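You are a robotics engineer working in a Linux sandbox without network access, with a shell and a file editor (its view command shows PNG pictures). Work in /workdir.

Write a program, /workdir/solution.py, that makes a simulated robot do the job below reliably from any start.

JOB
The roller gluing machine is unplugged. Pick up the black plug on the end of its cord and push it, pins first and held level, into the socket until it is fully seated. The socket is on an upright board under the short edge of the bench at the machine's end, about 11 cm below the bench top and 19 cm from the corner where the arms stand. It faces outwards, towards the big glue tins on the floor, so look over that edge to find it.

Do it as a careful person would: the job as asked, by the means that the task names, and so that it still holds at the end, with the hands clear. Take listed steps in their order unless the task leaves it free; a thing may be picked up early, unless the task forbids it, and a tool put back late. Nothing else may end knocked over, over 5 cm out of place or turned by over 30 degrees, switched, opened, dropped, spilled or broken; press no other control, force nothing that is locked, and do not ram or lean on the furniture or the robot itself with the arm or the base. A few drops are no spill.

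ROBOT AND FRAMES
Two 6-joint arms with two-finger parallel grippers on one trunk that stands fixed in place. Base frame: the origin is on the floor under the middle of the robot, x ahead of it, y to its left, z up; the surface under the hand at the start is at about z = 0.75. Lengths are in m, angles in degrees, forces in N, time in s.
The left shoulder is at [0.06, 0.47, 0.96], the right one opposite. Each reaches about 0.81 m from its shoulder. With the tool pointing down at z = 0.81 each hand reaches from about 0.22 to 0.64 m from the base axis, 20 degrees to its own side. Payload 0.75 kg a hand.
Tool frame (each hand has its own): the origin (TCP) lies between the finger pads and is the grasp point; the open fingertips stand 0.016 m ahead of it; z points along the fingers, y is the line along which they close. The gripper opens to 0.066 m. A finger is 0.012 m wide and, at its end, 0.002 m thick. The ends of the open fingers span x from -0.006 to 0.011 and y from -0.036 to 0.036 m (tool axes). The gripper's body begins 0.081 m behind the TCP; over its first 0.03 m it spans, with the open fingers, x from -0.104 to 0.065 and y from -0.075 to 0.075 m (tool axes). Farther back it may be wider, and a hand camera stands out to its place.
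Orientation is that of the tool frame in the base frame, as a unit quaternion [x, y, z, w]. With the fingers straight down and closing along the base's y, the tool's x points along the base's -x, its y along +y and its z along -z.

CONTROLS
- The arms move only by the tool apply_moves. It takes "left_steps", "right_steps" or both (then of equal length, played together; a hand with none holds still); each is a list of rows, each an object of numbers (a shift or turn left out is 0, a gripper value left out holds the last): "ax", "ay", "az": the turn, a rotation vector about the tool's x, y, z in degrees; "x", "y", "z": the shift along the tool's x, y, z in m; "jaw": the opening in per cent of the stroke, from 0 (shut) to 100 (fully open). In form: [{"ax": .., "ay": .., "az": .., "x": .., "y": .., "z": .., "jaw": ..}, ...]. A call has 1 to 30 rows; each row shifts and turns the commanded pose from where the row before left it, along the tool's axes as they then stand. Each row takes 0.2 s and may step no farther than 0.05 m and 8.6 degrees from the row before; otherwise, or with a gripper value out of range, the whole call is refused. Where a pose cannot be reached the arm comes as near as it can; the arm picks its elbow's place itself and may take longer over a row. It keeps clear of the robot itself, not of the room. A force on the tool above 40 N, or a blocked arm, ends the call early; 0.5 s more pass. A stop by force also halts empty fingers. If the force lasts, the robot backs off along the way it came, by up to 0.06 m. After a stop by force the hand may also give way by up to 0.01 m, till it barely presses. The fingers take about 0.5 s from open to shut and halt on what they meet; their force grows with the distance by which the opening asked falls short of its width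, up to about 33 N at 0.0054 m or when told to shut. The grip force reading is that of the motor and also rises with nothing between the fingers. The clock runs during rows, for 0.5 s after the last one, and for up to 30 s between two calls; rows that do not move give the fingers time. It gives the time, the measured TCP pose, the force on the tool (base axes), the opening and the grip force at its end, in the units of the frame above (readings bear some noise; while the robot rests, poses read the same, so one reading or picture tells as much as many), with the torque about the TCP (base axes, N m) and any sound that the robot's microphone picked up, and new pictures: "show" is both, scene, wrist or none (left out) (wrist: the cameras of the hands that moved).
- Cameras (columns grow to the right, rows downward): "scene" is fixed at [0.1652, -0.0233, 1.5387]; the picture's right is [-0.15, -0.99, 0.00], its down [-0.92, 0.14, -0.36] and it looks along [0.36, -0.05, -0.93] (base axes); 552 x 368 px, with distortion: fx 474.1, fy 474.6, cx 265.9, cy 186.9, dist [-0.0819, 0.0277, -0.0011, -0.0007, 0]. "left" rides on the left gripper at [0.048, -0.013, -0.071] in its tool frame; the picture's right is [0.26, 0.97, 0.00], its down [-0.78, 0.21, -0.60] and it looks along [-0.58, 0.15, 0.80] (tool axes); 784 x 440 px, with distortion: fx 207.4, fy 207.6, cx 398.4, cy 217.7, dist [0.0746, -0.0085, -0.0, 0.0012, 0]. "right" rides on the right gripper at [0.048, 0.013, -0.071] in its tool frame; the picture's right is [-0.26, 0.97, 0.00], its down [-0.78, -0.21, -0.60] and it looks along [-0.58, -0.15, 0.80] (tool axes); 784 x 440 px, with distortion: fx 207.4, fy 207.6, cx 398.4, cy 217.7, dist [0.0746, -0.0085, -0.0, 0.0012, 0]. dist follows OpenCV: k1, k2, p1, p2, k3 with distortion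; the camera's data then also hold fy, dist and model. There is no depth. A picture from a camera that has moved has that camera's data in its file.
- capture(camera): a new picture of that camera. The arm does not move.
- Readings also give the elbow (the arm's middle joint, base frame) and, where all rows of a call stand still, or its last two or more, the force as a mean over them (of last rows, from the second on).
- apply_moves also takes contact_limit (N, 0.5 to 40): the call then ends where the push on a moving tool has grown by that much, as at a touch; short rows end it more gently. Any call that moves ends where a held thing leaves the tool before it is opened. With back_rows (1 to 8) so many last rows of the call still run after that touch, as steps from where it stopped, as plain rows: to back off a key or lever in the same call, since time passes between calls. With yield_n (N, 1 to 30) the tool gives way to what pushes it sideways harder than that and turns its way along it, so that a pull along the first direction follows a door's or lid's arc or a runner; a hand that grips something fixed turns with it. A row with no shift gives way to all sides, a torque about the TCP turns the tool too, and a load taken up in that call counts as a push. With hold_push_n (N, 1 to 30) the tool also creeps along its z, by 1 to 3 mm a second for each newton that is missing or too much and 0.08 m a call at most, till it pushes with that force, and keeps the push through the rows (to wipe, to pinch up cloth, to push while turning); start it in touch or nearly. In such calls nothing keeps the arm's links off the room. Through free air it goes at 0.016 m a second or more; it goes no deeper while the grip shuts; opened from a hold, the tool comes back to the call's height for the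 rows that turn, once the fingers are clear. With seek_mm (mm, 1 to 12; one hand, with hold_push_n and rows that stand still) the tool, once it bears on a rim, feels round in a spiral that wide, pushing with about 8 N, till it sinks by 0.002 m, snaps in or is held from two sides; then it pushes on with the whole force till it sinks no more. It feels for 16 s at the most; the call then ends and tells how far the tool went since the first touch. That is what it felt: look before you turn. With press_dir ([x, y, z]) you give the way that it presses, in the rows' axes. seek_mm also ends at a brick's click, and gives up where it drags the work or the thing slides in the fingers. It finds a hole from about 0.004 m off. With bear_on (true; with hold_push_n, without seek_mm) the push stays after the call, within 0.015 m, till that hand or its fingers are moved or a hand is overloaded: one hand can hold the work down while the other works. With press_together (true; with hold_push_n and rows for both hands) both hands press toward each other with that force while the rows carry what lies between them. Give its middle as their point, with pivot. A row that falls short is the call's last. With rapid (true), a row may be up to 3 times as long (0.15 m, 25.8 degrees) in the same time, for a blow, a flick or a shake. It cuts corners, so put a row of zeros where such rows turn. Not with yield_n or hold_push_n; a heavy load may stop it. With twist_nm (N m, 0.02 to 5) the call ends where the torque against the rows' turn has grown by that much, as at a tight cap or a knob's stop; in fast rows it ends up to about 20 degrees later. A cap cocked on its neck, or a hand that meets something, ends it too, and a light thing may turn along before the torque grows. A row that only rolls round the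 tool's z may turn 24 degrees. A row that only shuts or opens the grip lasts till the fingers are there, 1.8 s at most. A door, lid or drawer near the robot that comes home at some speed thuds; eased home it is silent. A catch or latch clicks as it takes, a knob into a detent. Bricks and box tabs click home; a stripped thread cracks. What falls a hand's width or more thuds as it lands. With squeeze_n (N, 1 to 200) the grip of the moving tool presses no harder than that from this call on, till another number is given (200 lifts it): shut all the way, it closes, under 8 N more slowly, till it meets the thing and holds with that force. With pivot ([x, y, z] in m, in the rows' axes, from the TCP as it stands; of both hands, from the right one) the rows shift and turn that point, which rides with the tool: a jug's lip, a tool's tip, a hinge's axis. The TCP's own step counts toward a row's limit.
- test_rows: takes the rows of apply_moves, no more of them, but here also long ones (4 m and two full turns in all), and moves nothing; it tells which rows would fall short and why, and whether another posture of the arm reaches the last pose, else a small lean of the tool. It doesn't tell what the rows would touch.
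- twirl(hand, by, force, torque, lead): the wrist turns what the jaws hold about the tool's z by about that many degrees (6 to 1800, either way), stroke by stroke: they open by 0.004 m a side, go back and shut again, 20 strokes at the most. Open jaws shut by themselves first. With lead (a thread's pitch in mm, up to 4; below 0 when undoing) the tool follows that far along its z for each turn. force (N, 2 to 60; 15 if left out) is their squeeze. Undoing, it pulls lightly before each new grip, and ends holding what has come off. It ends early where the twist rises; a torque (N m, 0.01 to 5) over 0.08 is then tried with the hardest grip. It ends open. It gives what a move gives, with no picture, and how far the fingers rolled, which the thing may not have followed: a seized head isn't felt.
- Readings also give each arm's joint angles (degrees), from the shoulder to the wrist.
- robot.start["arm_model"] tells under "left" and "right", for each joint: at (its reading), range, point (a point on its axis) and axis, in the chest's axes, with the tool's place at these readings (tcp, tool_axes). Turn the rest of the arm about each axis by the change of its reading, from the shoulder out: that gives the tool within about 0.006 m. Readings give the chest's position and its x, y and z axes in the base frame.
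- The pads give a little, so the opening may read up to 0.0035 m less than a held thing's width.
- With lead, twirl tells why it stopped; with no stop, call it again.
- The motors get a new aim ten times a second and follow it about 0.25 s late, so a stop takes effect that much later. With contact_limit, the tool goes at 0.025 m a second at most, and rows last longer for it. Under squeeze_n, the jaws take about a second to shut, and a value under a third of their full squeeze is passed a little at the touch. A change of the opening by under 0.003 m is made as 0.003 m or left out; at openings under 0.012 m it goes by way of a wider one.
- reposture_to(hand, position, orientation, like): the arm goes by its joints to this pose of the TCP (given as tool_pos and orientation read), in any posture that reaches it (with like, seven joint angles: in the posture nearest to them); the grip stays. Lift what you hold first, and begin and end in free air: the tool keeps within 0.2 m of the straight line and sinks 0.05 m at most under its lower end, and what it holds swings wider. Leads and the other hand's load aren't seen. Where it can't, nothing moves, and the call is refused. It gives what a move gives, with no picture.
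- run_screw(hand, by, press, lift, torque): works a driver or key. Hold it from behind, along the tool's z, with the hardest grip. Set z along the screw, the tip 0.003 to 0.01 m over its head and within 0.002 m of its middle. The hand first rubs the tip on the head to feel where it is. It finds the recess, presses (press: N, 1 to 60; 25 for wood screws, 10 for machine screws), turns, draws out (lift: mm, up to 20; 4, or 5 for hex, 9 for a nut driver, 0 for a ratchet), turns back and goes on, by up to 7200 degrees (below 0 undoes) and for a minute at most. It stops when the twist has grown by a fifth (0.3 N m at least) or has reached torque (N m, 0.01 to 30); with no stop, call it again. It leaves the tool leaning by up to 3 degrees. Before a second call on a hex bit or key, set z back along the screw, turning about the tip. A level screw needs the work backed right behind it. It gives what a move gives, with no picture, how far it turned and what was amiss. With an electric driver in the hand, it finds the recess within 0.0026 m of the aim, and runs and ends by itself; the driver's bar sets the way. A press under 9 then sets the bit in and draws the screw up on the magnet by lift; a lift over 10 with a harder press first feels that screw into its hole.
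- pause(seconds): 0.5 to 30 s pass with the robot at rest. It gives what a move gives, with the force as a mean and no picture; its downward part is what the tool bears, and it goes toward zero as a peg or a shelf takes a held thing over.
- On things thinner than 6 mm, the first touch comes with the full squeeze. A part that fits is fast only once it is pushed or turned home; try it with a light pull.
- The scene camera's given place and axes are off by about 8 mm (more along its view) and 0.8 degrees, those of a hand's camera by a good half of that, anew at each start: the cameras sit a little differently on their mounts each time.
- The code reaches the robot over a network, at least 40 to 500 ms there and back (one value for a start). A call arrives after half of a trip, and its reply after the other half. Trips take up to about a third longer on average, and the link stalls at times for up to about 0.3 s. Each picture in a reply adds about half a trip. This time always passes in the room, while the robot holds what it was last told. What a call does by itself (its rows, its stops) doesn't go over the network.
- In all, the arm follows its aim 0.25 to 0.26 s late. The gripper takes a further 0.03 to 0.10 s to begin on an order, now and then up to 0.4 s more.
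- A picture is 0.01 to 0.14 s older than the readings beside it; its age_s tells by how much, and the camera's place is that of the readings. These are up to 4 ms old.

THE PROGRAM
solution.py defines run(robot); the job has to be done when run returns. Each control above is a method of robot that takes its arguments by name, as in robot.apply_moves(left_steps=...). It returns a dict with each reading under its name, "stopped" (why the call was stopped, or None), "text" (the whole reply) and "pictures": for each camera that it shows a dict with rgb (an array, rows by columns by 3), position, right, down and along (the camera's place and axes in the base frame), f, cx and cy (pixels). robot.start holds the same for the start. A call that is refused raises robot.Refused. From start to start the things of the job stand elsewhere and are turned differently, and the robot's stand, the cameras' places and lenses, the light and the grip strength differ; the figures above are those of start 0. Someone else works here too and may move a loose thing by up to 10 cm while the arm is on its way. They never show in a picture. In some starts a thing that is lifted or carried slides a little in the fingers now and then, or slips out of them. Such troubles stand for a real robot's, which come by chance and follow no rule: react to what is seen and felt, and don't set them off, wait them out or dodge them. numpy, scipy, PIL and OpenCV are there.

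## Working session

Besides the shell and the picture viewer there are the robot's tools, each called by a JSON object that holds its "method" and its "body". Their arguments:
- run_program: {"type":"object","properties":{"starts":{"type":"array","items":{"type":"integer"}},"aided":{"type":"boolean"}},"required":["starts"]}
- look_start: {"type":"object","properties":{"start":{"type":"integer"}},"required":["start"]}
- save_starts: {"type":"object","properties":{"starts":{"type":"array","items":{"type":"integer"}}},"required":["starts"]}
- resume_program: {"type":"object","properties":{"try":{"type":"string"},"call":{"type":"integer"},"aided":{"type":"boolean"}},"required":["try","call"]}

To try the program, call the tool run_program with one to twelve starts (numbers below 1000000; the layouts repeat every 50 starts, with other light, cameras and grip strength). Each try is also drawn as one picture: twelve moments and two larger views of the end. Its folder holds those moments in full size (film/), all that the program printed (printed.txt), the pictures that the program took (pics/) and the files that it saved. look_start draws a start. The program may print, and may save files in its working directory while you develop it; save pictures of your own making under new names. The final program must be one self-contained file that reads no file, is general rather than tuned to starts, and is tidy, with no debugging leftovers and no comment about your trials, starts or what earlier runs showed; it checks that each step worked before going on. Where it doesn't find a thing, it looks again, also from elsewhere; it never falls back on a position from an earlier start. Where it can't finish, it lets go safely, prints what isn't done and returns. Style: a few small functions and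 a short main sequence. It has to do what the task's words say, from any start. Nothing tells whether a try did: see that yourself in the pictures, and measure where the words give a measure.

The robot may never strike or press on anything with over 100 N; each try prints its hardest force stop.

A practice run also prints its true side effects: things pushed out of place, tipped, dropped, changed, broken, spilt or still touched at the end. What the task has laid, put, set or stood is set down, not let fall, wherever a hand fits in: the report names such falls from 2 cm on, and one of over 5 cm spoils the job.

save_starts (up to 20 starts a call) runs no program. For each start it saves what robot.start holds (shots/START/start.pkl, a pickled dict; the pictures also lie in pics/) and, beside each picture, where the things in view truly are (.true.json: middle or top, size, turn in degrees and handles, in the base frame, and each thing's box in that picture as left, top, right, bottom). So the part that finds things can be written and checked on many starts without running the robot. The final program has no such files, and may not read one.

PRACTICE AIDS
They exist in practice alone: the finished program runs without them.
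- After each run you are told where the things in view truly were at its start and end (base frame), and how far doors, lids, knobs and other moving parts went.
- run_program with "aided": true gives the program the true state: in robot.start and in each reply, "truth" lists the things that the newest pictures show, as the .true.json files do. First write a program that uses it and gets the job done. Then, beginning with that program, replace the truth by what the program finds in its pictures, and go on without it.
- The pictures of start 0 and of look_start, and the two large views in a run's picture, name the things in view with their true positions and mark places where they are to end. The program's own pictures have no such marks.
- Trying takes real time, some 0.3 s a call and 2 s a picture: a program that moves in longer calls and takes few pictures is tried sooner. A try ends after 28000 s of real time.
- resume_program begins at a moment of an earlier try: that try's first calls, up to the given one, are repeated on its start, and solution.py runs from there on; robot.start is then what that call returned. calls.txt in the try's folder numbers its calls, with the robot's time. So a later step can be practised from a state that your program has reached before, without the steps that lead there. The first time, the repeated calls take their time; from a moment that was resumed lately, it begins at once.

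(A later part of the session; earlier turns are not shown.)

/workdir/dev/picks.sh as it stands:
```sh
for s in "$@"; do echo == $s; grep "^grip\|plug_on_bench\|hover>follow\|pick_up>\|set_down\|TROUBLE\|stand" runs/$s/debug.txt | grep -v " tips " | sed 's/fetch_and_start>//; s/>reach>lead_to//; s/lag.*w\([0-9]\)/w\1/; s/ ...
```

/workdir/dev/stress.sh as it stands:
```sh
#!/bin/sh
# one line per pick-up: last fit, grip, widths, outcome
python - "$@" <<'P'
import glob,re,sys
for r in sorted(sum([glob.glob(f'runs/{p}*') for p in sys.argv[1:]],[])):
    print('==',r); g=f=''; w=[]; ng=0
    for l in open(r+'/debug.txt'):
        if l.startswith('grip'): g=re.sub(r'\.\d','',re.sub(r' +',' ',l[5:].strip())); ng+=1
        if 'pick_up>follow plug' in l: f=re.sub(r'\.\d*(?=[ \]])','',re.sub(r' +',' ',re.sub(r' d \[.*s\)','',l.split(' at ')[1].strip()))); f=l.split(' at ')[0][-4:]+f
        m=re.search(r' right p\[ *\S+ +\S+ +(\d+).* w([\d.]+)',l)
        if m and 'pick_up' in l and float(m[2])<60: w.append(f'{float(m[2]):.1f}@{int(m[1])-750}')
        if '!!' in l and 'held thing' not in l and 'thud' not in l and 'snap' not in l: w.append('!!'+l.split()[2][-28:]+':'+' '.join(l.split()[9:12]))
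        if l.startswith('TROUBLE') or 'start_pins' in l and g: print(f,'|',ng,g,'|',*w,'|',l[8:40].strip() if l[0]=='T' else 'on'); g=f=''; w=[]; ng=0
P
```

```bash
cd /workdir && sh dev/stress.sh 047; grep -v " left p\|tips" runs/047_start8/debug.txt | sed -n 34,62p | sed 's/>reach>lead_to//; s/lag\[[^]]*\]//; s/ d \[.*s)//' | cut -c1-190
```

```text
== runs/047_start3
0.73[450 -59 772] [-54 -47 -1] T[443 -60 766] y-55 t45 | 1 lean -45 side -0 flip -1 [46 60 47 -0 74 9] [ 64 44 86 -66 65 124] False | 35.1@24 35.1@54 35.1@75 35.1@77 35.1@77 | the plug had to be stood up firs
0.73[438 -89 772] [-76 -45 -2] T[430 -87 766] y-77 t45 | 1 lean -30 side -0 flip -1 [43. 67. 35. 5 93. 29] [ 38 28 107 73 21 -97] False | 35.1@24 35.1@53 37.3@75 37.2@77 37.2@81 | the plug had to be stood up firs
0.81[429 -82 778] [-38 14 -1] T[429 -77 771] y-41 t16 | 1 lean 10 side -0 flip -1 [47 59 46 -2 84 -2] [ 50 35 82 -2 62 111] False | 35.0@36 35.0@71 35.0@77 35.0@78 35.0@79 | the plug had to be stood up firs
0.74[395 -82 772] [-66 -46 -2] T[387 -81 766] y-67 t45 | 1 lean -30 side -0 flip -1 [47 60 47 3 88 21] [ 32 37 90 54. 52 -107] False | 35.0@23 35.0@54 35.0@76 36.0@78 37.4@78 | the plug had to be stood up firs
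0.80[427 -89 780 ] [-22 17 -2] T[425 -83 771] y-26 t17 | 1 lean 20 side -0 flip -1 [ 45 48 67 1 63 -23] [40 40 73 1 73 9] False | 35.1@36 0.0@79 | the plug left the right hand
0.81[421 -89 779] [-29 17 -1] T[421 -83 771] y-32 t17 | 1 lean 20 side -0 flip -1 [ 46 46 72 0 59. -15. ] [41 33 87 7 63 57] False | 35.0@36 35.0@69 35.0@75 35.0@78 35.0@78 | the plug had to be stood up firs
0.81[416 -82 779] [-37 14 -1] T[416 -77 771] y-40 t16 | 1 lean 10 side -0 flip -1 [48 57 51 -2 81 -2] [ 41 34 85. 1 59. -29] False | 35.0@38 35.0@73 35.0@77 35.1@78 35.1@79 | the plug had to be stood up firs
== runs/047_start8
0.74[405 -42 767] [-56 -45 -10] T[396 -41 766] y-54 t45 | 1 lean -45 side 12 flip -1 [50 55 56 1 68 17] [ 65 39 96 -75 57 142] False | 37.6@19 37.6@54 37.6@78 37.6@77 38.0@78 | the plug had to be stood up firs
0.70[ 412 -105 764] [-94 -40 -9] T[408 -98 766] y-96 t45 | 1 lean -30 side 12 flip 1 [ 42 49 69 9 66 -133] [ 34 31 105. 70 34 88] False | 36.6@19 36.6@54 36.6@71 37.0@75 36.0@76 | the plug had to be stood up firs
 | 1 lean 20 side -0 flip 1 [ 69 45 74 -26 49 78] [ 47 33. 87 9. 57 -77] False | | the plug is not where it was
 | 1 lean 30 side -0 flip 1 [ 72 45 78 -41 47. 93] [ 52 49 58 -14 83 130] False | | the plug is not where it was
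 | 1 lean 30 side 70 flip 1 [ 71 47 72 -32 52 72] [ 22 64 51 52 107 139] False | | the plug is not where it was
 | 1 lean 30 side 25 flip 1 [59 39 89 19 27 24] [ 33 27 103. 38 50. -161] False | | the plug is not where it was
0.78[422 -68 759] [-26 2 -4] T[417 -64 771] y146 t180 | 1 lean -0 side -0 flip 1 [ 50 53 63 -7 65 171] [ 39 27 97 8 44 143] False | 35.3@16 35.3@47 35.3@74 35.3@77 35.3@77 | the plug had to be stood up firs
c32 t78 #18 find_plug>plug_on_bench plug 0.65 at [310.    1.8 783.6] [101.1   0.9  -2.1] T[408. -98. 766.] y-96.0 t45
c32 t78 #19 find_plug>plug_on_bench plug 0.78 at [ 414.9 -102.7  763.8] [-97.  -40.3  -9.7] T[408. -98. 766.] y-96.0 t45
grip lean -30 side 12 flip 1 [  42.3   49.4   69.6    9.9   66.5 -133.9] [ 34.7  31.3 105.   70.9  34.2  88.5] False
  c33 pick_up right p[435.  -85.9 872.4] q[  42.3   37.8   70.1   10.    66.8 -133.7]  w66.0 F[-15.7 -12.8  -0.3] 
  c34 pick_up>hover>go right p[ 415.4 -103.2  817.3] q[  42.2   44.5   68.9   10.    72.2 -133.4]  w66.0 F[-15.1 -13.3   1.3] {'stride': 0.02}
c35 t100 #21 pick_up>plug_on_bench plug 0.79 at [ 418.  -106.5  766. ] [-93.  -44.   -0.2] T[408. -98. 766.] y-96.0 t45
c35 t100 #22 pick_up>plug_on_bench plug 0.78 at [ 417.8 -106.3  765.6] [-93.3 -42.8  -2.2] T[408. -98. 766.] y-96.0 t45
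  c36 pick_up>hover>go right p[ 419.3 -106.5  789.7] q[  39.8   45.8   72.8   15.8   65.5 -138.3]  w66.0 F[1.9 2.8 4.8] {'stride': 0.02}
c37 t108 #24 pick_up>follow plug 0.70 at [ 412.9 -105.3  764.9] [-94.8 -40.7  -9.5] T[408. -98. 766.] y-96.0 t45
  c38 pick_up>go right p[ 414.6 -103.3  767.8] q[  42.2   49.5   69.7   10.5   67.  -136.4]  w66.0 F[-14.4 -13.4   3.1] {'stride': 0.015}
  c39 pick_up>go right p[ 413.4 -105.2  765.3] q[  42.2   49.3   70.4   10.3   66.4 -136.1]  w66.0 F[16.7 15.7 -7.3] {'stride': 0.015}
  c40 pick_up>go right p[ 414.4 -105.3  767. ] q[  42.1   49.2   70.4   10.3   66.4 -136. ]  w66.0 F[10.2 11.1 -8.5] {'stride': 0.015}
  c41 pick_up>go right p[ 414.4 -105.   768.7] q[  42.1   49.    70.4   10.3   66.5 -136.2]  w66.0 F[13.1 13.  -8.6] {'stride': 0.015}
  c42 pick_up>take>grip right p[ 413.2 -106.2  769. ] q[  42.1   49.    70.3   10.4   67.2 -136.2]  w36.6 F[ 4.6  5.1 -3.1] {'jaw': 0, 'rest': 2}
  c43 pick_up>go right p[ 408.9 -108.8  804.1] q[  42.2   45.2   70.5   10.2   71.7 -135.2]  w36.6 F[  0.4   1.5 -10.1] {'stride': 0.015}
  c44 pick_up>carry_low right p[395.5 -80.4 821.2] q[ 39.6  39.6  80.9  30.   59.7 -60.8]  w36.6 F[14.2 12.1 -7.7] {'stride': 0.02}
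  c45 pick_up>carry_low right p[395.  -75.6 825.6] q[37.1 35.2 93.4 50.5 46.8 13.4]  w37.0 F[14.8 10.6 -7.4] {'stride': 0.02}
  c46 pick_up>carry_low right p[413.8 -97.3 826.6] q[ 34.7  30.9 105.   70.8  33.9  88. ]  w36.0 F[11.4  9.  -8.7] {'stride': 0.02}
TROUBLE the plug had to be stood up first
  c51 clear_hands>set_down right p[422.4 -93.4 879.6] q[ 34.6  24.6 105.5  70.7  33.7  87.8]  w36.0 F[ 9.6  7.2 -8.6] {'stride': 0.02}
  c52 clear_hands>set_down>go right p[416.2 -96.1 786.3] q[ 34.7  36.9 104.2  78.5  32.4  78.8]  w36.0 F[-8.  -5.9  8. ] {'stride': 0.01}
  c53 clear_hands>grip right p[416.8 -95.8 785.1] q[ 34.7  37.1 103.9  78.3  32.4  79. ]  w66.0 F[-7.9 -5.5  5.9] {'jaw': 100, 'rest': 2}
  c54 clear_hands>go right p[ 411.6 -127.2  823.5] q[ 31.1  29.1 110.3  75.9  35.2  79.6]  w66.0 F[10.8  8.8 -7.8] {'stride': 0.015}
  c55 clear_hands right p[ 427.7 -121.7  925.5] q[ 30.5  17.  110.5  75.7  35.9  80.2]  w66.0 F[ 7.2  5.8 -6.1] 
  c56 clear_hands right p[ 329.5 -450.2 1003.9] q[  3.5 -16.7 118.4   1.1  76.8   4. ]  w66.0 F[13.   1.9  1.4] 
c57 t145 #25 find_plug>plug_on_bench plug 0.67 at [424.5 -68.1 775.9] [-27.9  17.9 -45.5] T[417. -64. 771.] y146.0 t180
  c58 find_plug>go right p[ 372.1 -122.6  889.7] q[ 48.6  16.3 104.5  -2.   39.3   5.3]  w66.0 F[ -8.5 -10.    2.1] {'jaw': 100}
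c59 t149 #27 find_plug>plug_on_bench plug 0.65 at [422.7 -69.1 748.3] [-20.8  19.8  -0.2] T[417. -64. 771.] y146.0 t180
c59 t149 #28 find_plug>plug_on_bench plug 0.66 at [326.   30.  787.6] [96.1 -3.5 -2.7] T[417. -64. 771.] y146.0 t180
```

View /workdir/runs/047_start8/film.png

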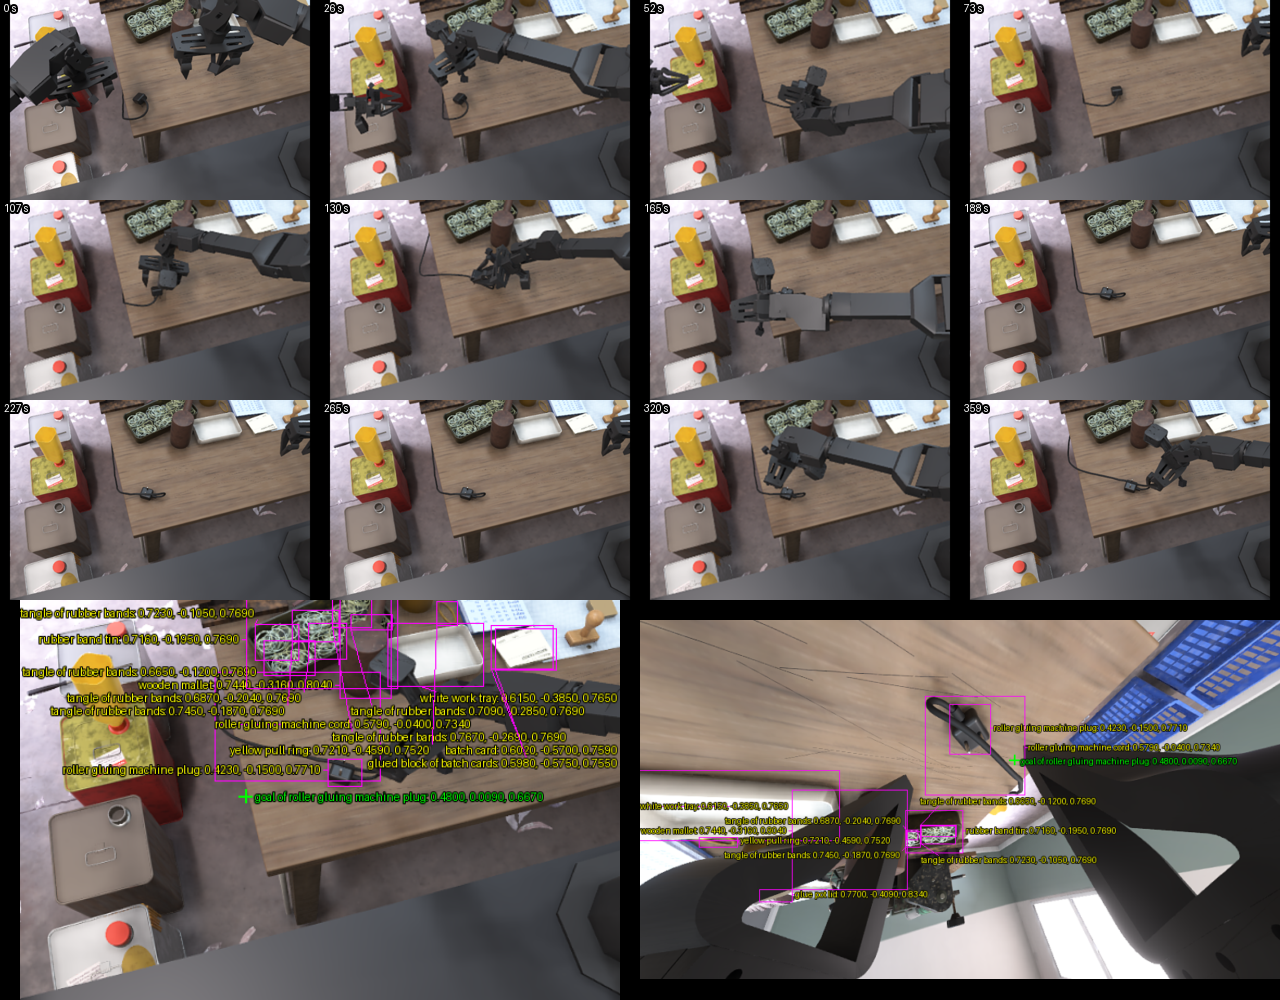

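```bash
cd /workdir && wc -l src/*.py && cat build.sh && cat src/a_geometry.py src/b_vision.py
```

```text
  110 src/a_geometry.py
  170 src/b_vision.py
  191 src/c_arm.py
  441 src/d_job.py
   30 src/y_stress.py
   53 src/z_debug.py
  995 total
#!/bin/sh
cd /workdir; cat src/a_geometry.py src/b_vision.py src/c_arm.py src/d_job.py > solution.py
if [ "$1" = stress ]; then cat src/y_stress.py >> solution.py; fi
if [ "$1" = final ]; then sed -i '/^ *_p(/d' solution.py; cp solution.py /tmp/sol.py; else cat src/z_debug.py >> solution.py; fi
python -c "import ast;ast.parse(open('solution.py').read())"
"""Plugs the roller gluing machine in.

The left hand's camera finds the socket under the bench's edge. The right hand picks the plug up by its body and
holds it out. The left hand takes it by the cord's boot, steers the pins into the holes by sight, lets go, and
pushes on the plug's back till it clicks home.
"""
import itertools

import cv2
import numpy as np
from scipy.optimize import least_squares
from scipy.spatial.transform import Rotation

MM = 0.001


# ---------------------------------------------------------------- poses (4 x 4 matrices)

def pose(axes=np.eye(3), origin=(0, 0, 0)):
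    return np.vstack([np.column_stack([axes, origin]), [0, 0, 0, 1]])


def shift(x=0, y=0, z=0):
    return pose(origin=(x, y, z))


def turn(x=0, y=0, z=0):
    return pose(Rotation.from_rotvec((x, y, z), degrees=True).as_matrix())


def aim(z, x):
    """The turn whose z axis is z and whose x axis is nearest to x."""
    z, y = unit(z), unit(np.cross(z, x))
    return pose(np.column_stack([np.cross(y, z), y, z]))


def unit(v):
    return np.asarray(v) / (np.linalg.norm(v, axis=-1, keepdims=True) + 1e-12)


def inv(a):
    return np.linalg.inv(a)


def carry(a, points):
    return np.asarray(points) @ a[:3, :3].T + a[:3, 3]


def between(a, b):
    """The shift and the turn (degrees) that lead from a to b, in a's axes."""
    d = inv(a) @ b
    return np.r_[d[:3, 3], Rotation.from_matrix(d[:3, :3]).as_rotvec(degrees=True)]


def moved(a, by):
    return a @ shift(*by[:3]) @ turn(*by[3:])


def heading(a):
    return np.degrees(np.arctan2(a[1, 0], a[0, 0]))


# ---------------------------------------------------------------- shapes (convex parts, as points)

def rounded(corners, radius):
    k = np.arange(150) + 0.5
    z, angle = 1 - k / 75, 2.39996 * k
    ball = np.column_stack([np.sqrt(1 - z * z) * np.cos(angle), np.sqrt(1 - z * z) * np.sin(angle), z])
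    return (np.array(corners, float)[:, None] + radius * ball).reshape(-1, 3) * MM


def block(x, y, z, radius):
    return rounded(list(itertools.product(*[(a + radius, b - radius) for a, b in (x, y, z)])), radius)


def ring(centre, radius, axis):
    angle = np.linspace(0, 2 * np.pi, 24, endpoint=False)
    circle = radius * np.column_stack([np.cos(angle), np.sin(angle), 0 * angle])
    return (np.roll(circle, axis + 1, 1) + centre) * MM


def fingers(width, front, back):
    """The two wedges of a gripper between two depths (mm) along the tool's z."""
    tip, root = np.array([-2.2, 7.9, 0.35, 2.0]), np.array([-17.7, 17.6, 4.35, 20.4])
    cuts = [(tip + (root - tip) * (16 - z) / 46, z) for z in (front, back)]
    return [np.array([(x, side * (width / 2 / MM + y), z) for cut, z in cuts for x in cut[:2] for y in cut[2:]]) * MM
            for side in (1, -1)]


def finger_shape(width, back):
    """The fingers' outline from their tips to a depth (mm) along the tool's z."""
    return [(part, 1) for part in fingers(width, 16, back)] + [(part, None) for part in fingers(width, back + 1, -60)]


# A shape lists its parts with a weight for their outlines: above 0 for a dark part, below 0 for a bright one,
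# None for a part that only hides others.
# The plug's origin is the middle of its body, its pins point along -z and its cord along -y.
# The socket's origin is the middle of its face, and its z points out of the face.
BODY = block((-18, 18), (-20, 20), (-12, 12), 6)
BOOT = np.vstack([ring((0, y, 0), 5.5, 1) for y in (-18, -35.5)])
PINS = [rounded([(x, 0, -12), (x, 0, -28.7)], 2.3) for x in (-9.5, 9.5)]
PLUG = [(BODY, 1), (BOOT, 1)]
SOCKET = [(block((-42, 42), (-42, 42), (-9.5, 0), 3), -0.5)] + [(ring((x, 0, 0.4), 2.65, 2), 3) for x in (-9.5, 9.5)]
PIN_TIPS, GRIPPED = shift(z=-0.031), shift(y=-0.027)
HAND = block((-110, 75), (-85, 85), (-230, 20), 5)
HAND_CORNERS = np.array([(x, side * y, z) for side in (1, -1) for x, y, z in
                         ((22, 75, -81), (-22, 75, -81), (65, 25, -67), (-104, 25, -95))]) * MM
OPEN_TIPS = np.array([(3, 35, 16), (3, -35, 16)]) * MM
BENCH = 0.75
LYING = BENCH + 0.025        # the height of the plug's middle on the bench


# ---------------------------------------------------------------- seeing

GLARE = 0.35        # pixels by which the bright side of an edge spreads over the dark one


def best(fits):
    return max(fits, key=lambda fit: fit[0], default=(0, None))


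class View:
    """A picture, the camera that took it, and the fitting of outlines to its edges."""

    def __init__(self, picture, place=None):
        axes = np.column_stack([picture[k] for k in ("right", "down", "along")])
        self.place = pose(axes, picture["position"]) if place is None else place
        self.lens = np.array([[picture["f"], 0, picture["cx"]], [0, picture["fy"], picture["cy"]], [0, 0, 1]])
        self.dist = np.array(picture["dist"], float)
        self.rgb = np.asarray(picture["rgb"], np.float32)
        self.grey = self.rgb @ np.float32([0.45, 0.45, 0.1])
        self.level = cv2.GaussianBlur(self.grey, (0, 0), 5) + 15
        self.size = np.array(self.grey.shape[::-1])
        self.hidden = np.zeros(self.grey.shape, np.uint8)

    def pixels(self, points):
        p = carry(inv(self.place), points)
        xy = p[:, :2] / np.maximum(p[:, 2:], 0.2 * np.linalg.norm(p, axis=1, keepdims=True))
        r2 = np.minimum((xy * xy).sum(1, keepdims=True), 4)
        xy = xy * (1 + self.dist[0] * r2 + self.dist[1] * r2 * r2) + r2 * self.dist[3:1:-1] \
            + 2 * xy * (xy @ self.dist[3:1:-1])[:, None]
        return xy * self.lens.diagonal()[:2] + self.lens[:2, 2]

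    def rays(self, pixels):
        xy = cv2.undistortPoints(np.float64(pixels).reshape(-1, 1, 2), self.lens, self.dist)[:, 0]
        return np.column_stack([xy, np.ones(len(xy))]) @ self.place[:3, :3].T

    def cover(self, parts, margin=0):
        mask = np.zeros(self.grey.shape, np.uint8)
        for part in parts:
            hull = np.int32(np.round(cv2.convexHull(np.float32(self.pixels(part)))))
            cv2.fillConvexPoly(mask, hull, 1)
            if margin:
                cv2.polylines(mask, [hull], True, 1, 2 * margin)
        return mask

    def outline(self, shape, at):
        """Points on the shape's outline (own frame), their outward normals in the picture, and their signs."""
        found, hulls = [], []
        for part, sign in shape:
            uv = self.pixels(carry(at, part))
            k = cv2.convexHull(np.float32(uv), returnPoints=False)[:, 0]
            hulls.append(uv[k])
            if sign is not None:
                k = np.r_[k, k[0]]
                run = np.r_[0, np.cumsum(np.linalg.norm(np.diff(uv[k], axis=0), axis=1))]
                s = np.arange(0, run[-1], 2.0)
                on, ahead, behind = (np.column_stack([np.interp((s + d) % run[-1], run, c)
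                                                      for c in np.column_stack([uv[k], part[k]]).T])
                                     for d in (0, 1, -1))
                normal = unit((ahead - behind)[:, 1::-1] * (1, -1))
                found.append(np.column_stack([on, normal, np.full(len(s), sign), np.full(len(s), len(hulls) - 1)]))
        found = np.vstack(found)
        found = found[np.all((found[:, :2] > 3) & (found[:, :2] < self.size - 4), axis=1)]
        for i, hull in enumerate(hulls):
            sides = unit((np.roll(hull, -1, 0) - hull)[:, ::-1] * (1, -1))
            outside = (found[:, :2] @ sides.T - (hull * sides).sum(1)).max(1) > 1.5
            found = found[outside | (found[:, 8] == i) | (found[:, 7] * (shape[i][1] or 0) < 0)]
        found = found[self.hidden[np.int32(found[:, 1]), np.int32(found[:, 0])] == 0]
        return found[:, 2:5], found[:, 5:7], found[:, 7]

    def slopes(self, blur):
        soft = cv2.GaussianBlur(self.grey, (0, 0), blur)
        return np.dstack(np.gradient(soft)[::-1]) * (blur + 0.7) / self.level[..., None]

    @staticmethod
    def edges(slopes, uv, normal, sign):
        """How strongly the picture brightens outwards (sign 1), darkens (-1) or does either (0) at uv[point, k]."""
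        rise = (cv2.remap(slopes, np.float32(uv), None, cv2.INTER_LINEAR) * normal[:, None]).sum(2)
        return rise * np.sign(sign)[:, None]

    def search(self, shape, guesses, reach, keep=4):
        """Slides each guess across the picture by up to reach pixels; gives the best poses."""
        slopes, ranked = self.slopes(1.8), []
        steps = np.array(list(itertools.product(np.arange(-reach, reach + 1, 2.0), repeat=2)))
        for at in guesses:
            points, normal, sign = (a[::2] for a in self.outline(shape, at))
            if len(points) > 8:
                uv = self.pixels(carry(at, points))[:, None] + steps
                score = np.abs(sign) @ np.tanh(self.edges(slopes, uv, normal, sign) / 0.15) / (np.abs(sign).sum() + 8)
                here = self.pixels([at[:3, 3]])[0]
                rays = unit(self.rays([here, here + steps[score.argmax()]]))
                slide = (rays[1] - rays[0]) * np.linalg.norm(at[:3, 3] - self.place[:3, 3])
                ranked.append((score.max(), shift(*slide) @ at))
        return [at for _, at in sorted(ranked, key=lambda r: -r[0])[:keep]]

    def fit(self, shape, at, prior, doubt, widths=(3, 3, 2, 2, 1.5, 1.5, 1, 1)):
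        """Draws the outline on to the edges, held to prior with the doubt (m, degrees); gives a score and the pose."""
        slopes, across = self.slopes(0.7), np.arange(-8, 8.1, 0.25)
        stiffness, tiny = np.diag(1 / np.square(doubt)), np.array([1e-5] * 3 + [1e-2] * 3)
        for width in widths:
            points, normal, sign = self.outline(shape, at)
            if len(points) < 10:
                return 0, at
            uv = self.pixels(carry(at, points))
            outward = (across - GLARE * np.sign(sign)[:, None])[..., None] * normal[:, None]
            edge = np.maximum(self.edges(slopes, uv[:, None] + outward, normal, sign), 0)
            peak, inner = np.zeros_like(edge), edge[:, 1:-1]
            peak[:, 1:-1] = np.tanh(inner / 0.12) ** 2 * (inner > edge[:, :-2]) * (inner >= edge[:, 2:])
            jac = np.column_stack([((self.pixels(carry(moved(at, d), points)) - uv) * normal).sum(1)
                                   for d in np.diag(tiny)]) / tiny
            step = np.zeros(6)
            for _ in range(4):
                like = peak * np.exp(-0.5 * ((across - (jac @ step)[:, None]) / width) ** 2)
                like *= np.abs(sign)[:, None] / (like.sum(1, keepdims=True) + 0.25)
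                weight = like.sum(1)[:, None] / (4 * width ** 2)
                step = np.linalg.solve(jac.T @ (weight * jac) + stiffness,
                                       jac.T @ (like @ across) / (4 * width ** 2) + stiffness @ between(at, prior))
            at = moved(at, step)
        agree = (np.sqrt(peak) * np.exp(-0.5 * (across - (jac @ step)[:, None]) ** 2)).max(1)
        return np.abs(sign) @ agree / (np.abs(sign).sum() + 10), at

    def find(self, shape, guess, spread, doubt, turns=(np.eye(4),)):
        """The best fit within spread (m) of the guess, tried with each of the turns: its score and its pose."""
        sight = guess[:3, 3] - self.place[:3, 3]
        far = np.linalg.norm(sight)
        depths = 0.03 * np.arange(-int(spread / far / 0.03), int(spread / far / 0.03) + 1)
        guesses = [shift(*sight * depth) @ guess @ other for depth in depths for other in turns]
        starts = self.search(shape, guesses, 2 * np.ceil(0.6 * spread / far * self.lens[0, 0]), keep=6)
        return best([(0, guess)] + [self.fit(shape, at, at, [spread] * 3 + list(doubt)) for at in starts])

    def from_above(self, low, high, level):
        """A map of the level plane between two corners, 2 mm a pixel: its points and how wood-like each looks."""
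        x, y = np.meshgrid(np.arange(low[0], high[0], 2 * MM), np.arange(low[1], high[1], 2 * MM))
        points = np.dstack([x, y, np.full(x.shape, level)])
        uv = np.float32(self.pixels(points.reshape(-1, 3)).reshape(*x.shape, 2))
        logs = np.log(cv2.GaussianBlur(self.rgb, (0, 0), 0.8) + 12)
        woody = np.minimum(logs[..., 1], np.log(180)) + 2 * (logs[..., 0] - logs[..., 2])
        woody[self.hidden > 0] = np.nan
        return points, cv2.remap(np.float32(woody), uv, None, cv2.INTER_NEAREST, borderValue=np.nan)


def dark_spots(view, corner):
    """The three likeliest places on the bench where a dark, plug-sized thing has bare wood beside it."""
    points, woody = view.from_above(corner + (-0.08, -0.42), corner + (0.46, 0.11), LYING)

    def round_about(radius):
        angles = np.linspace(0, 2 * np.pi, 24, endpoint=False)
        steps = np.int32(np.round(radius * np.column_stack([np.cos(angles), np.sin(angles)])))
        return np.sort([np.roll(woody, step, (0, 1)) for step in steps], axis=0)

    score = np.nan_to_num(round_about(21)[7:14].mean(0) - np.maximum(round_about(6)[20], round_about(2)[20]))
    score[np.isnan(round_about(21)[17] + round_about(12)[23])] = 0
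    score = cv2.GaussianBlur(score, (0, 0), 2)
    peaks = (score == cv2.dilate(score, np.ones((31, 31)))) & (score > 0.4)
    peaks[:35], peaks[-35:], peaks[:, :35], peaks[:, -35:] = (False,) * 4
    return points[peaks][np.argsort(-score[peaks])[:3]]


def clutter_test(view, corner, spot):
    """A function that tells which points are seen against things on the bench, other than the one at the spot."""
    def patch(x, y):
        return view.cover([np.r_[corner, BENCH] + block(x, y, (0, 0), 0)])

    logs = np.log(cv2.medianBlur(np.uint8(view.rgb), 13) + 12.0)
    logs -= np.median(logs[patch((45, 280), (-220, -45)) > 0], axis=0)
    not_wood = (np.abs(logs).max(2) > 0.5) | (np.ptp(logs, axis=2) > 0.14)
    not_wood[view.cover([spot + ring((0, 0, 0), 40, 2)]) > 0] = False
    clutter = cv2.dilate(not_wood * patch((45, 560), (-500, -45)), np.ones((21, 21))).T
    return lambda points: clutter[tuple(np.int32(np.clip(view.pixels(points), 0, view.size - 1)).T)]
```

```bash
cd /workdir && cat src/c_arm.py
```

```text
# ---------------------------------------------------------------- moving

STIFFNESS = np.array([2.8, 3.2, 4.0, 1.5, 2.0, 1.0])    # N m for each degree that a joint is off its aim
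SAG = np.array([0.1, 0.9, -0.15, 0, 0.25, 0])           # degrees by which a joint rests beyond its aim
FRICTION = np.array([0.25, 1.35, 0.35, 0, 0.4, 0])      # degrees of aim that pass before a bending joint follows
JOINTS = [0, 1, 3, 4, 5, 6]
STRETCHED = 50


class Chain:
    """The kinematics of one arm."""

    def __init__(self, start, side):
        model = start["arm_model"][side]
        chest = pose(np.transpose(start["chest axes"]), start["chest position"])
        self.zero = np.array(model["at"])[JOINTS]
        self.low, self.high = np.array(model["range"])[JOINTS].T
        self.axes = unit(np.array(model["axis"])[JOINTS] @ chest[:3, :3].T)
        self.points = carry(chest, model["point"])[JOINTS]
        self.end = chest @ pose(Rotation.from_matrix(np.transpose(model["tool_axes"])).as_matrix(), model["tcp"])

    def forward(self, joints):
        """The tool's pose and the Jacobian."""
        link, axes, points = np.eye(4), [], []
        spins = Rotation.from_rotvec(self.axes * (joints - self.zero)[:, None], degrees=True).as_matrix()
        for axis, point, spin in zip(self.axes, self.points, spins):
            axes.append(link[:3, :3] @ axis)
            points.append(carry(link, point))
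            link = link @ pose(spin, point - spin @ point)
        tool = link @ self.end
        return tool, np.vstack([np.cross(axes, tool[:3, 3] - points).T, np.transpose(axes)])

    def solve(self, goal, joints):
        """The joints near the given ones that put the tool at goal, or None."""
        for _ in range(60):
            tool, jac = self.forward(joints)
            miss = np.r_[goal[:3, 3] - tool[:3, 3], Rotation.from_matrix(goal[:3, :3] @ tool[:3, :3].T).as_rotvec()]
            if np.abs(miss).max() < 1e-5:
                return joints
            step = np.degrees(np.linalg.solve(jac.T @ jac + 1e-5 * np.eye(6), jac.T @ miss))
            joints = joints + step * min(1, 20 / np.abs(step).max())
            joints[2] = max(joints[2], 3)
        return None

    def postures(self, goal):
        """All elbow-up postures for goal within the joints' ranges."""
        heading = np.degrees(np.arctan2(*(goal[:3, 3] - self.points[0])[1::-1]))
        here = np.degrees(np.arctan2(*(self.end[:3, 3] - self.points[0])[1::-1]))
        first = self.solve(goal, np.array([self.zero[0] + self.axes[0, 2] * (heading - here), 40, 70, 0, 50, 0]))
        if first is None:
            return []
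        both = [first, first * (1, 1, 1, 1, -1, 1) + (0, 0, 0, 180, 0, 180)]
        both = [(joints + 180) % 360 - 180 for joints in both]
        return [joints for joints in both if np.all((self.low < joints) & (joints < self.high))]


class Trouble(Exception):
    """A step did not work."""


def insist(worked, otherwise):
    if not worked:
        raise Trouble(otherwise)


class Arm(Chain):
    """One arm: moves planned in its joints, with their friction allowed for, and its hand's camera."""

    def __init__(self, robot, side):
        super().__init__(robot.start, side)
        self.robot, self.side = robot, side
        self.lead = np.array([FRICTION, -FRICTION]) - SAG
        self.mount, self.mount_score, self.brightest = None, 0, robot.start["pictures"][side]["rgb"]
        self.held, self.taken_at, self.other, self.clicked = None, None, None, False
        self.halt(robot.start)

    def note(self, reply):
        self.reply = reply
        axes = Rotation.from_quat(reply[self.side + "_orientation"]).as_matrix()
        self.tool = pose(axes, reply[self.side + "_tool_pos"])
        self.width = reply[self.side + "_width"]
        angles = np.array(reply[self.side + "_joint angles"], float)[JOINTS]
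        joints = self.solve(self.tool, angles)
        self.joints = angles if joints is None else joints

    def halt(self, reply):
        """At the start and after a stop of either arm, the rows count from where the tool stands."""
        self.note(reply)
        self.sent = self.joints

    def nearest(self, goal, held, joints, damping=0.1):
        """The joints near the given ones that bring what the tool holds nearest to goal, its place before its turn."""
        def misses(trial):
            miss = between(goal, self.forward(trial)[0] @ held)
            return np.r_[3 * miss[:3] / MM, miss[3:], damping * (trial - joints)]

        low, high = self.low + 0.4, np.clip(joints, self.high - 0.05 - np.maximum(self.lead[0], 0.2), self.high) + 1e-6
        return least_squares(misses, np.clip(joints, low, high), bounds=(low, high), xtol=1e-6).x

    def drive(self, aims, jaw=None, rest=0, stride=0.04, **options):
        """Leads the joints' aims straight to new ones; tells whether the move ran to its end."""
        aims = np.clip(aims, self.low + 0.05, self.high - 0.05)
        for count in itertools.count(1):
            path = [self.forward(joints)[0] for joints in np.linspace(self.sent, aims, count + 1)]
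            steps = np.array([between(a, b) for a, b in zip(path, path[1:])])
            if np.all(np.linalg.norm(steps.reshape(-1, 2, 3), axis=2) < (stride, 7.5)):
                break
        rows = [dict(zip(("x", "y", "z", "ax", "ay", "az"), map(float, step))) for step in steps] + [{}] * rest
        if jaw is not None:
            rows[0]["jaw"] = jaw
        for part in np.array_split(rows, (len(rows) + 29) // 30):
            self.note(self.robot.apply_moves(**{self.side + "_steps": list(part)}, **options))
            self.clicked |= "snap" in str(self.reply.get("heard"))
            if self.reply["stopped"]:
                self.other.halt(self.reply)
            if self.reply["stopped"] or "out of reach" in self.reply["text"]:
                self.halt(self.reply)
                return False
        self.sent = aims
        return True

    def lead_to(self, joints, **options):
        """One move to these joints, aiming past them by what each joint is known to lag."""
        before, miss = self.joints, joints - self.joints
        there = np.abs(miss) < np.minimum(FRICTION, 0.08)
        done = self.drive(np.where(there, self.sent, joints + np.where(miss > 0, *self.lead)), **options)
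        lag = np.clip(self.sent - self.joints, -2 * FRICTION - SAG, 2 * FRICTION - SAG)
        for lead, way in zip(self.lead, (1, -1)) if done else ():
            followed = way * (self.joints - before) > 0.1
            learnt = np.where(followed, (lead + lag) / 2, way * np.maximum(way * lead, way * lag))
            lead[:] = np.where(way * miss > 0.08, learnt, lead)
        return done

    def reach(self, joints, within=1.0, **options):
        """Moves to these joints and, given a tolerance (m), corrects till the tool rests that near.
        With the elbow nearly straight, friction alone can read as a blow, so it goes on there while it gains ground."""
        off = np.inf
        for _ in range(5):
            done = self.lead_to(joints, **options)
            before, off = off, np.linalg.norm(between(self.tool, self.forward(joints)[0])[:3])
            if off < within if done else self.joints[2] > STRETCHED or off > before - 0.001:
                break
        return done or off < 0.004

    def go(self, goal, held=np.eye(4), near=None, damping=0.1, **options):
        """Moves what the tool holds to goal, in the posture that it has or in one near the given joints."""
        return self.reach(self.nearest(goal, held, self.joints if near is None else near, damping), **options)

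    def press(self, goal, held, force):
        """Aims the joints so that what the tool holds, held up short of goal, pushes with the force (N, base axes)."""
        joints = self.nearest(goal, held, self.joints, 0.5)
        tool, jac = self.forward(joints)
        torques = jac.T @ np.r_[force, np.cross(tool[:3, :3] @ held[:3, 3], force)]
        onward = self.nearest(shift(*0.005 * unit(force)) @ goal, held, joints, 0.5) - joints
        return self.drive(joints + np.where(onward > -0.02, *self.lead) + torques / STIFFNESS, rest=2)

    def relax(self):
        return self.drive(self.joints - SAG, rest=1)

    def grip(self, jaw):
        self.drive(self.sent, jaw=jaw, rest=2)
        self.held = None

    def take(self, held, narrowest, widest):
        """Shuts the fingers on a thing at this pose in the tool's frame; tells whether they met it."""
        self.grip(0)
        if narrowest < self.width < widest:
            self.held, self.taken_at, self.clicked = held, self.joints, False
        return self.holds()

    def holds(self):
        return self.held is not None and self.width > 0.006

    def look(self, calibrate=False):
        """A picture from the hand. The open fingertips show how the camera really sits on the hand;
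        each pixel's brightest value over all such pictures sets them off against a light ground."""
        self.drive(self.sent, show="wrist")
        picture = self.reply["pictures"][self.side]
        view = View(picture)
        if calibrate:
            self.brightest = np.maximum(self.brightest, picture["rgb"])
            tips = View({**picture, "rgb": self.brightest})
            score, seen = tips.find(finger_shape(self.width, -20), self.tool, 0.018, (0.3, 0.3, 0.3))
            if score > self.mount_score:
                self.mount, self.mount_score = inv(seen) @ view.place, score
        if self.mount is not None:
            view.place = self.tool @ self.mount
        view.hidden = view.cover([carry(self.tool, part) for part in fingers(self.width, 16, -60)], 3)
        return view
```

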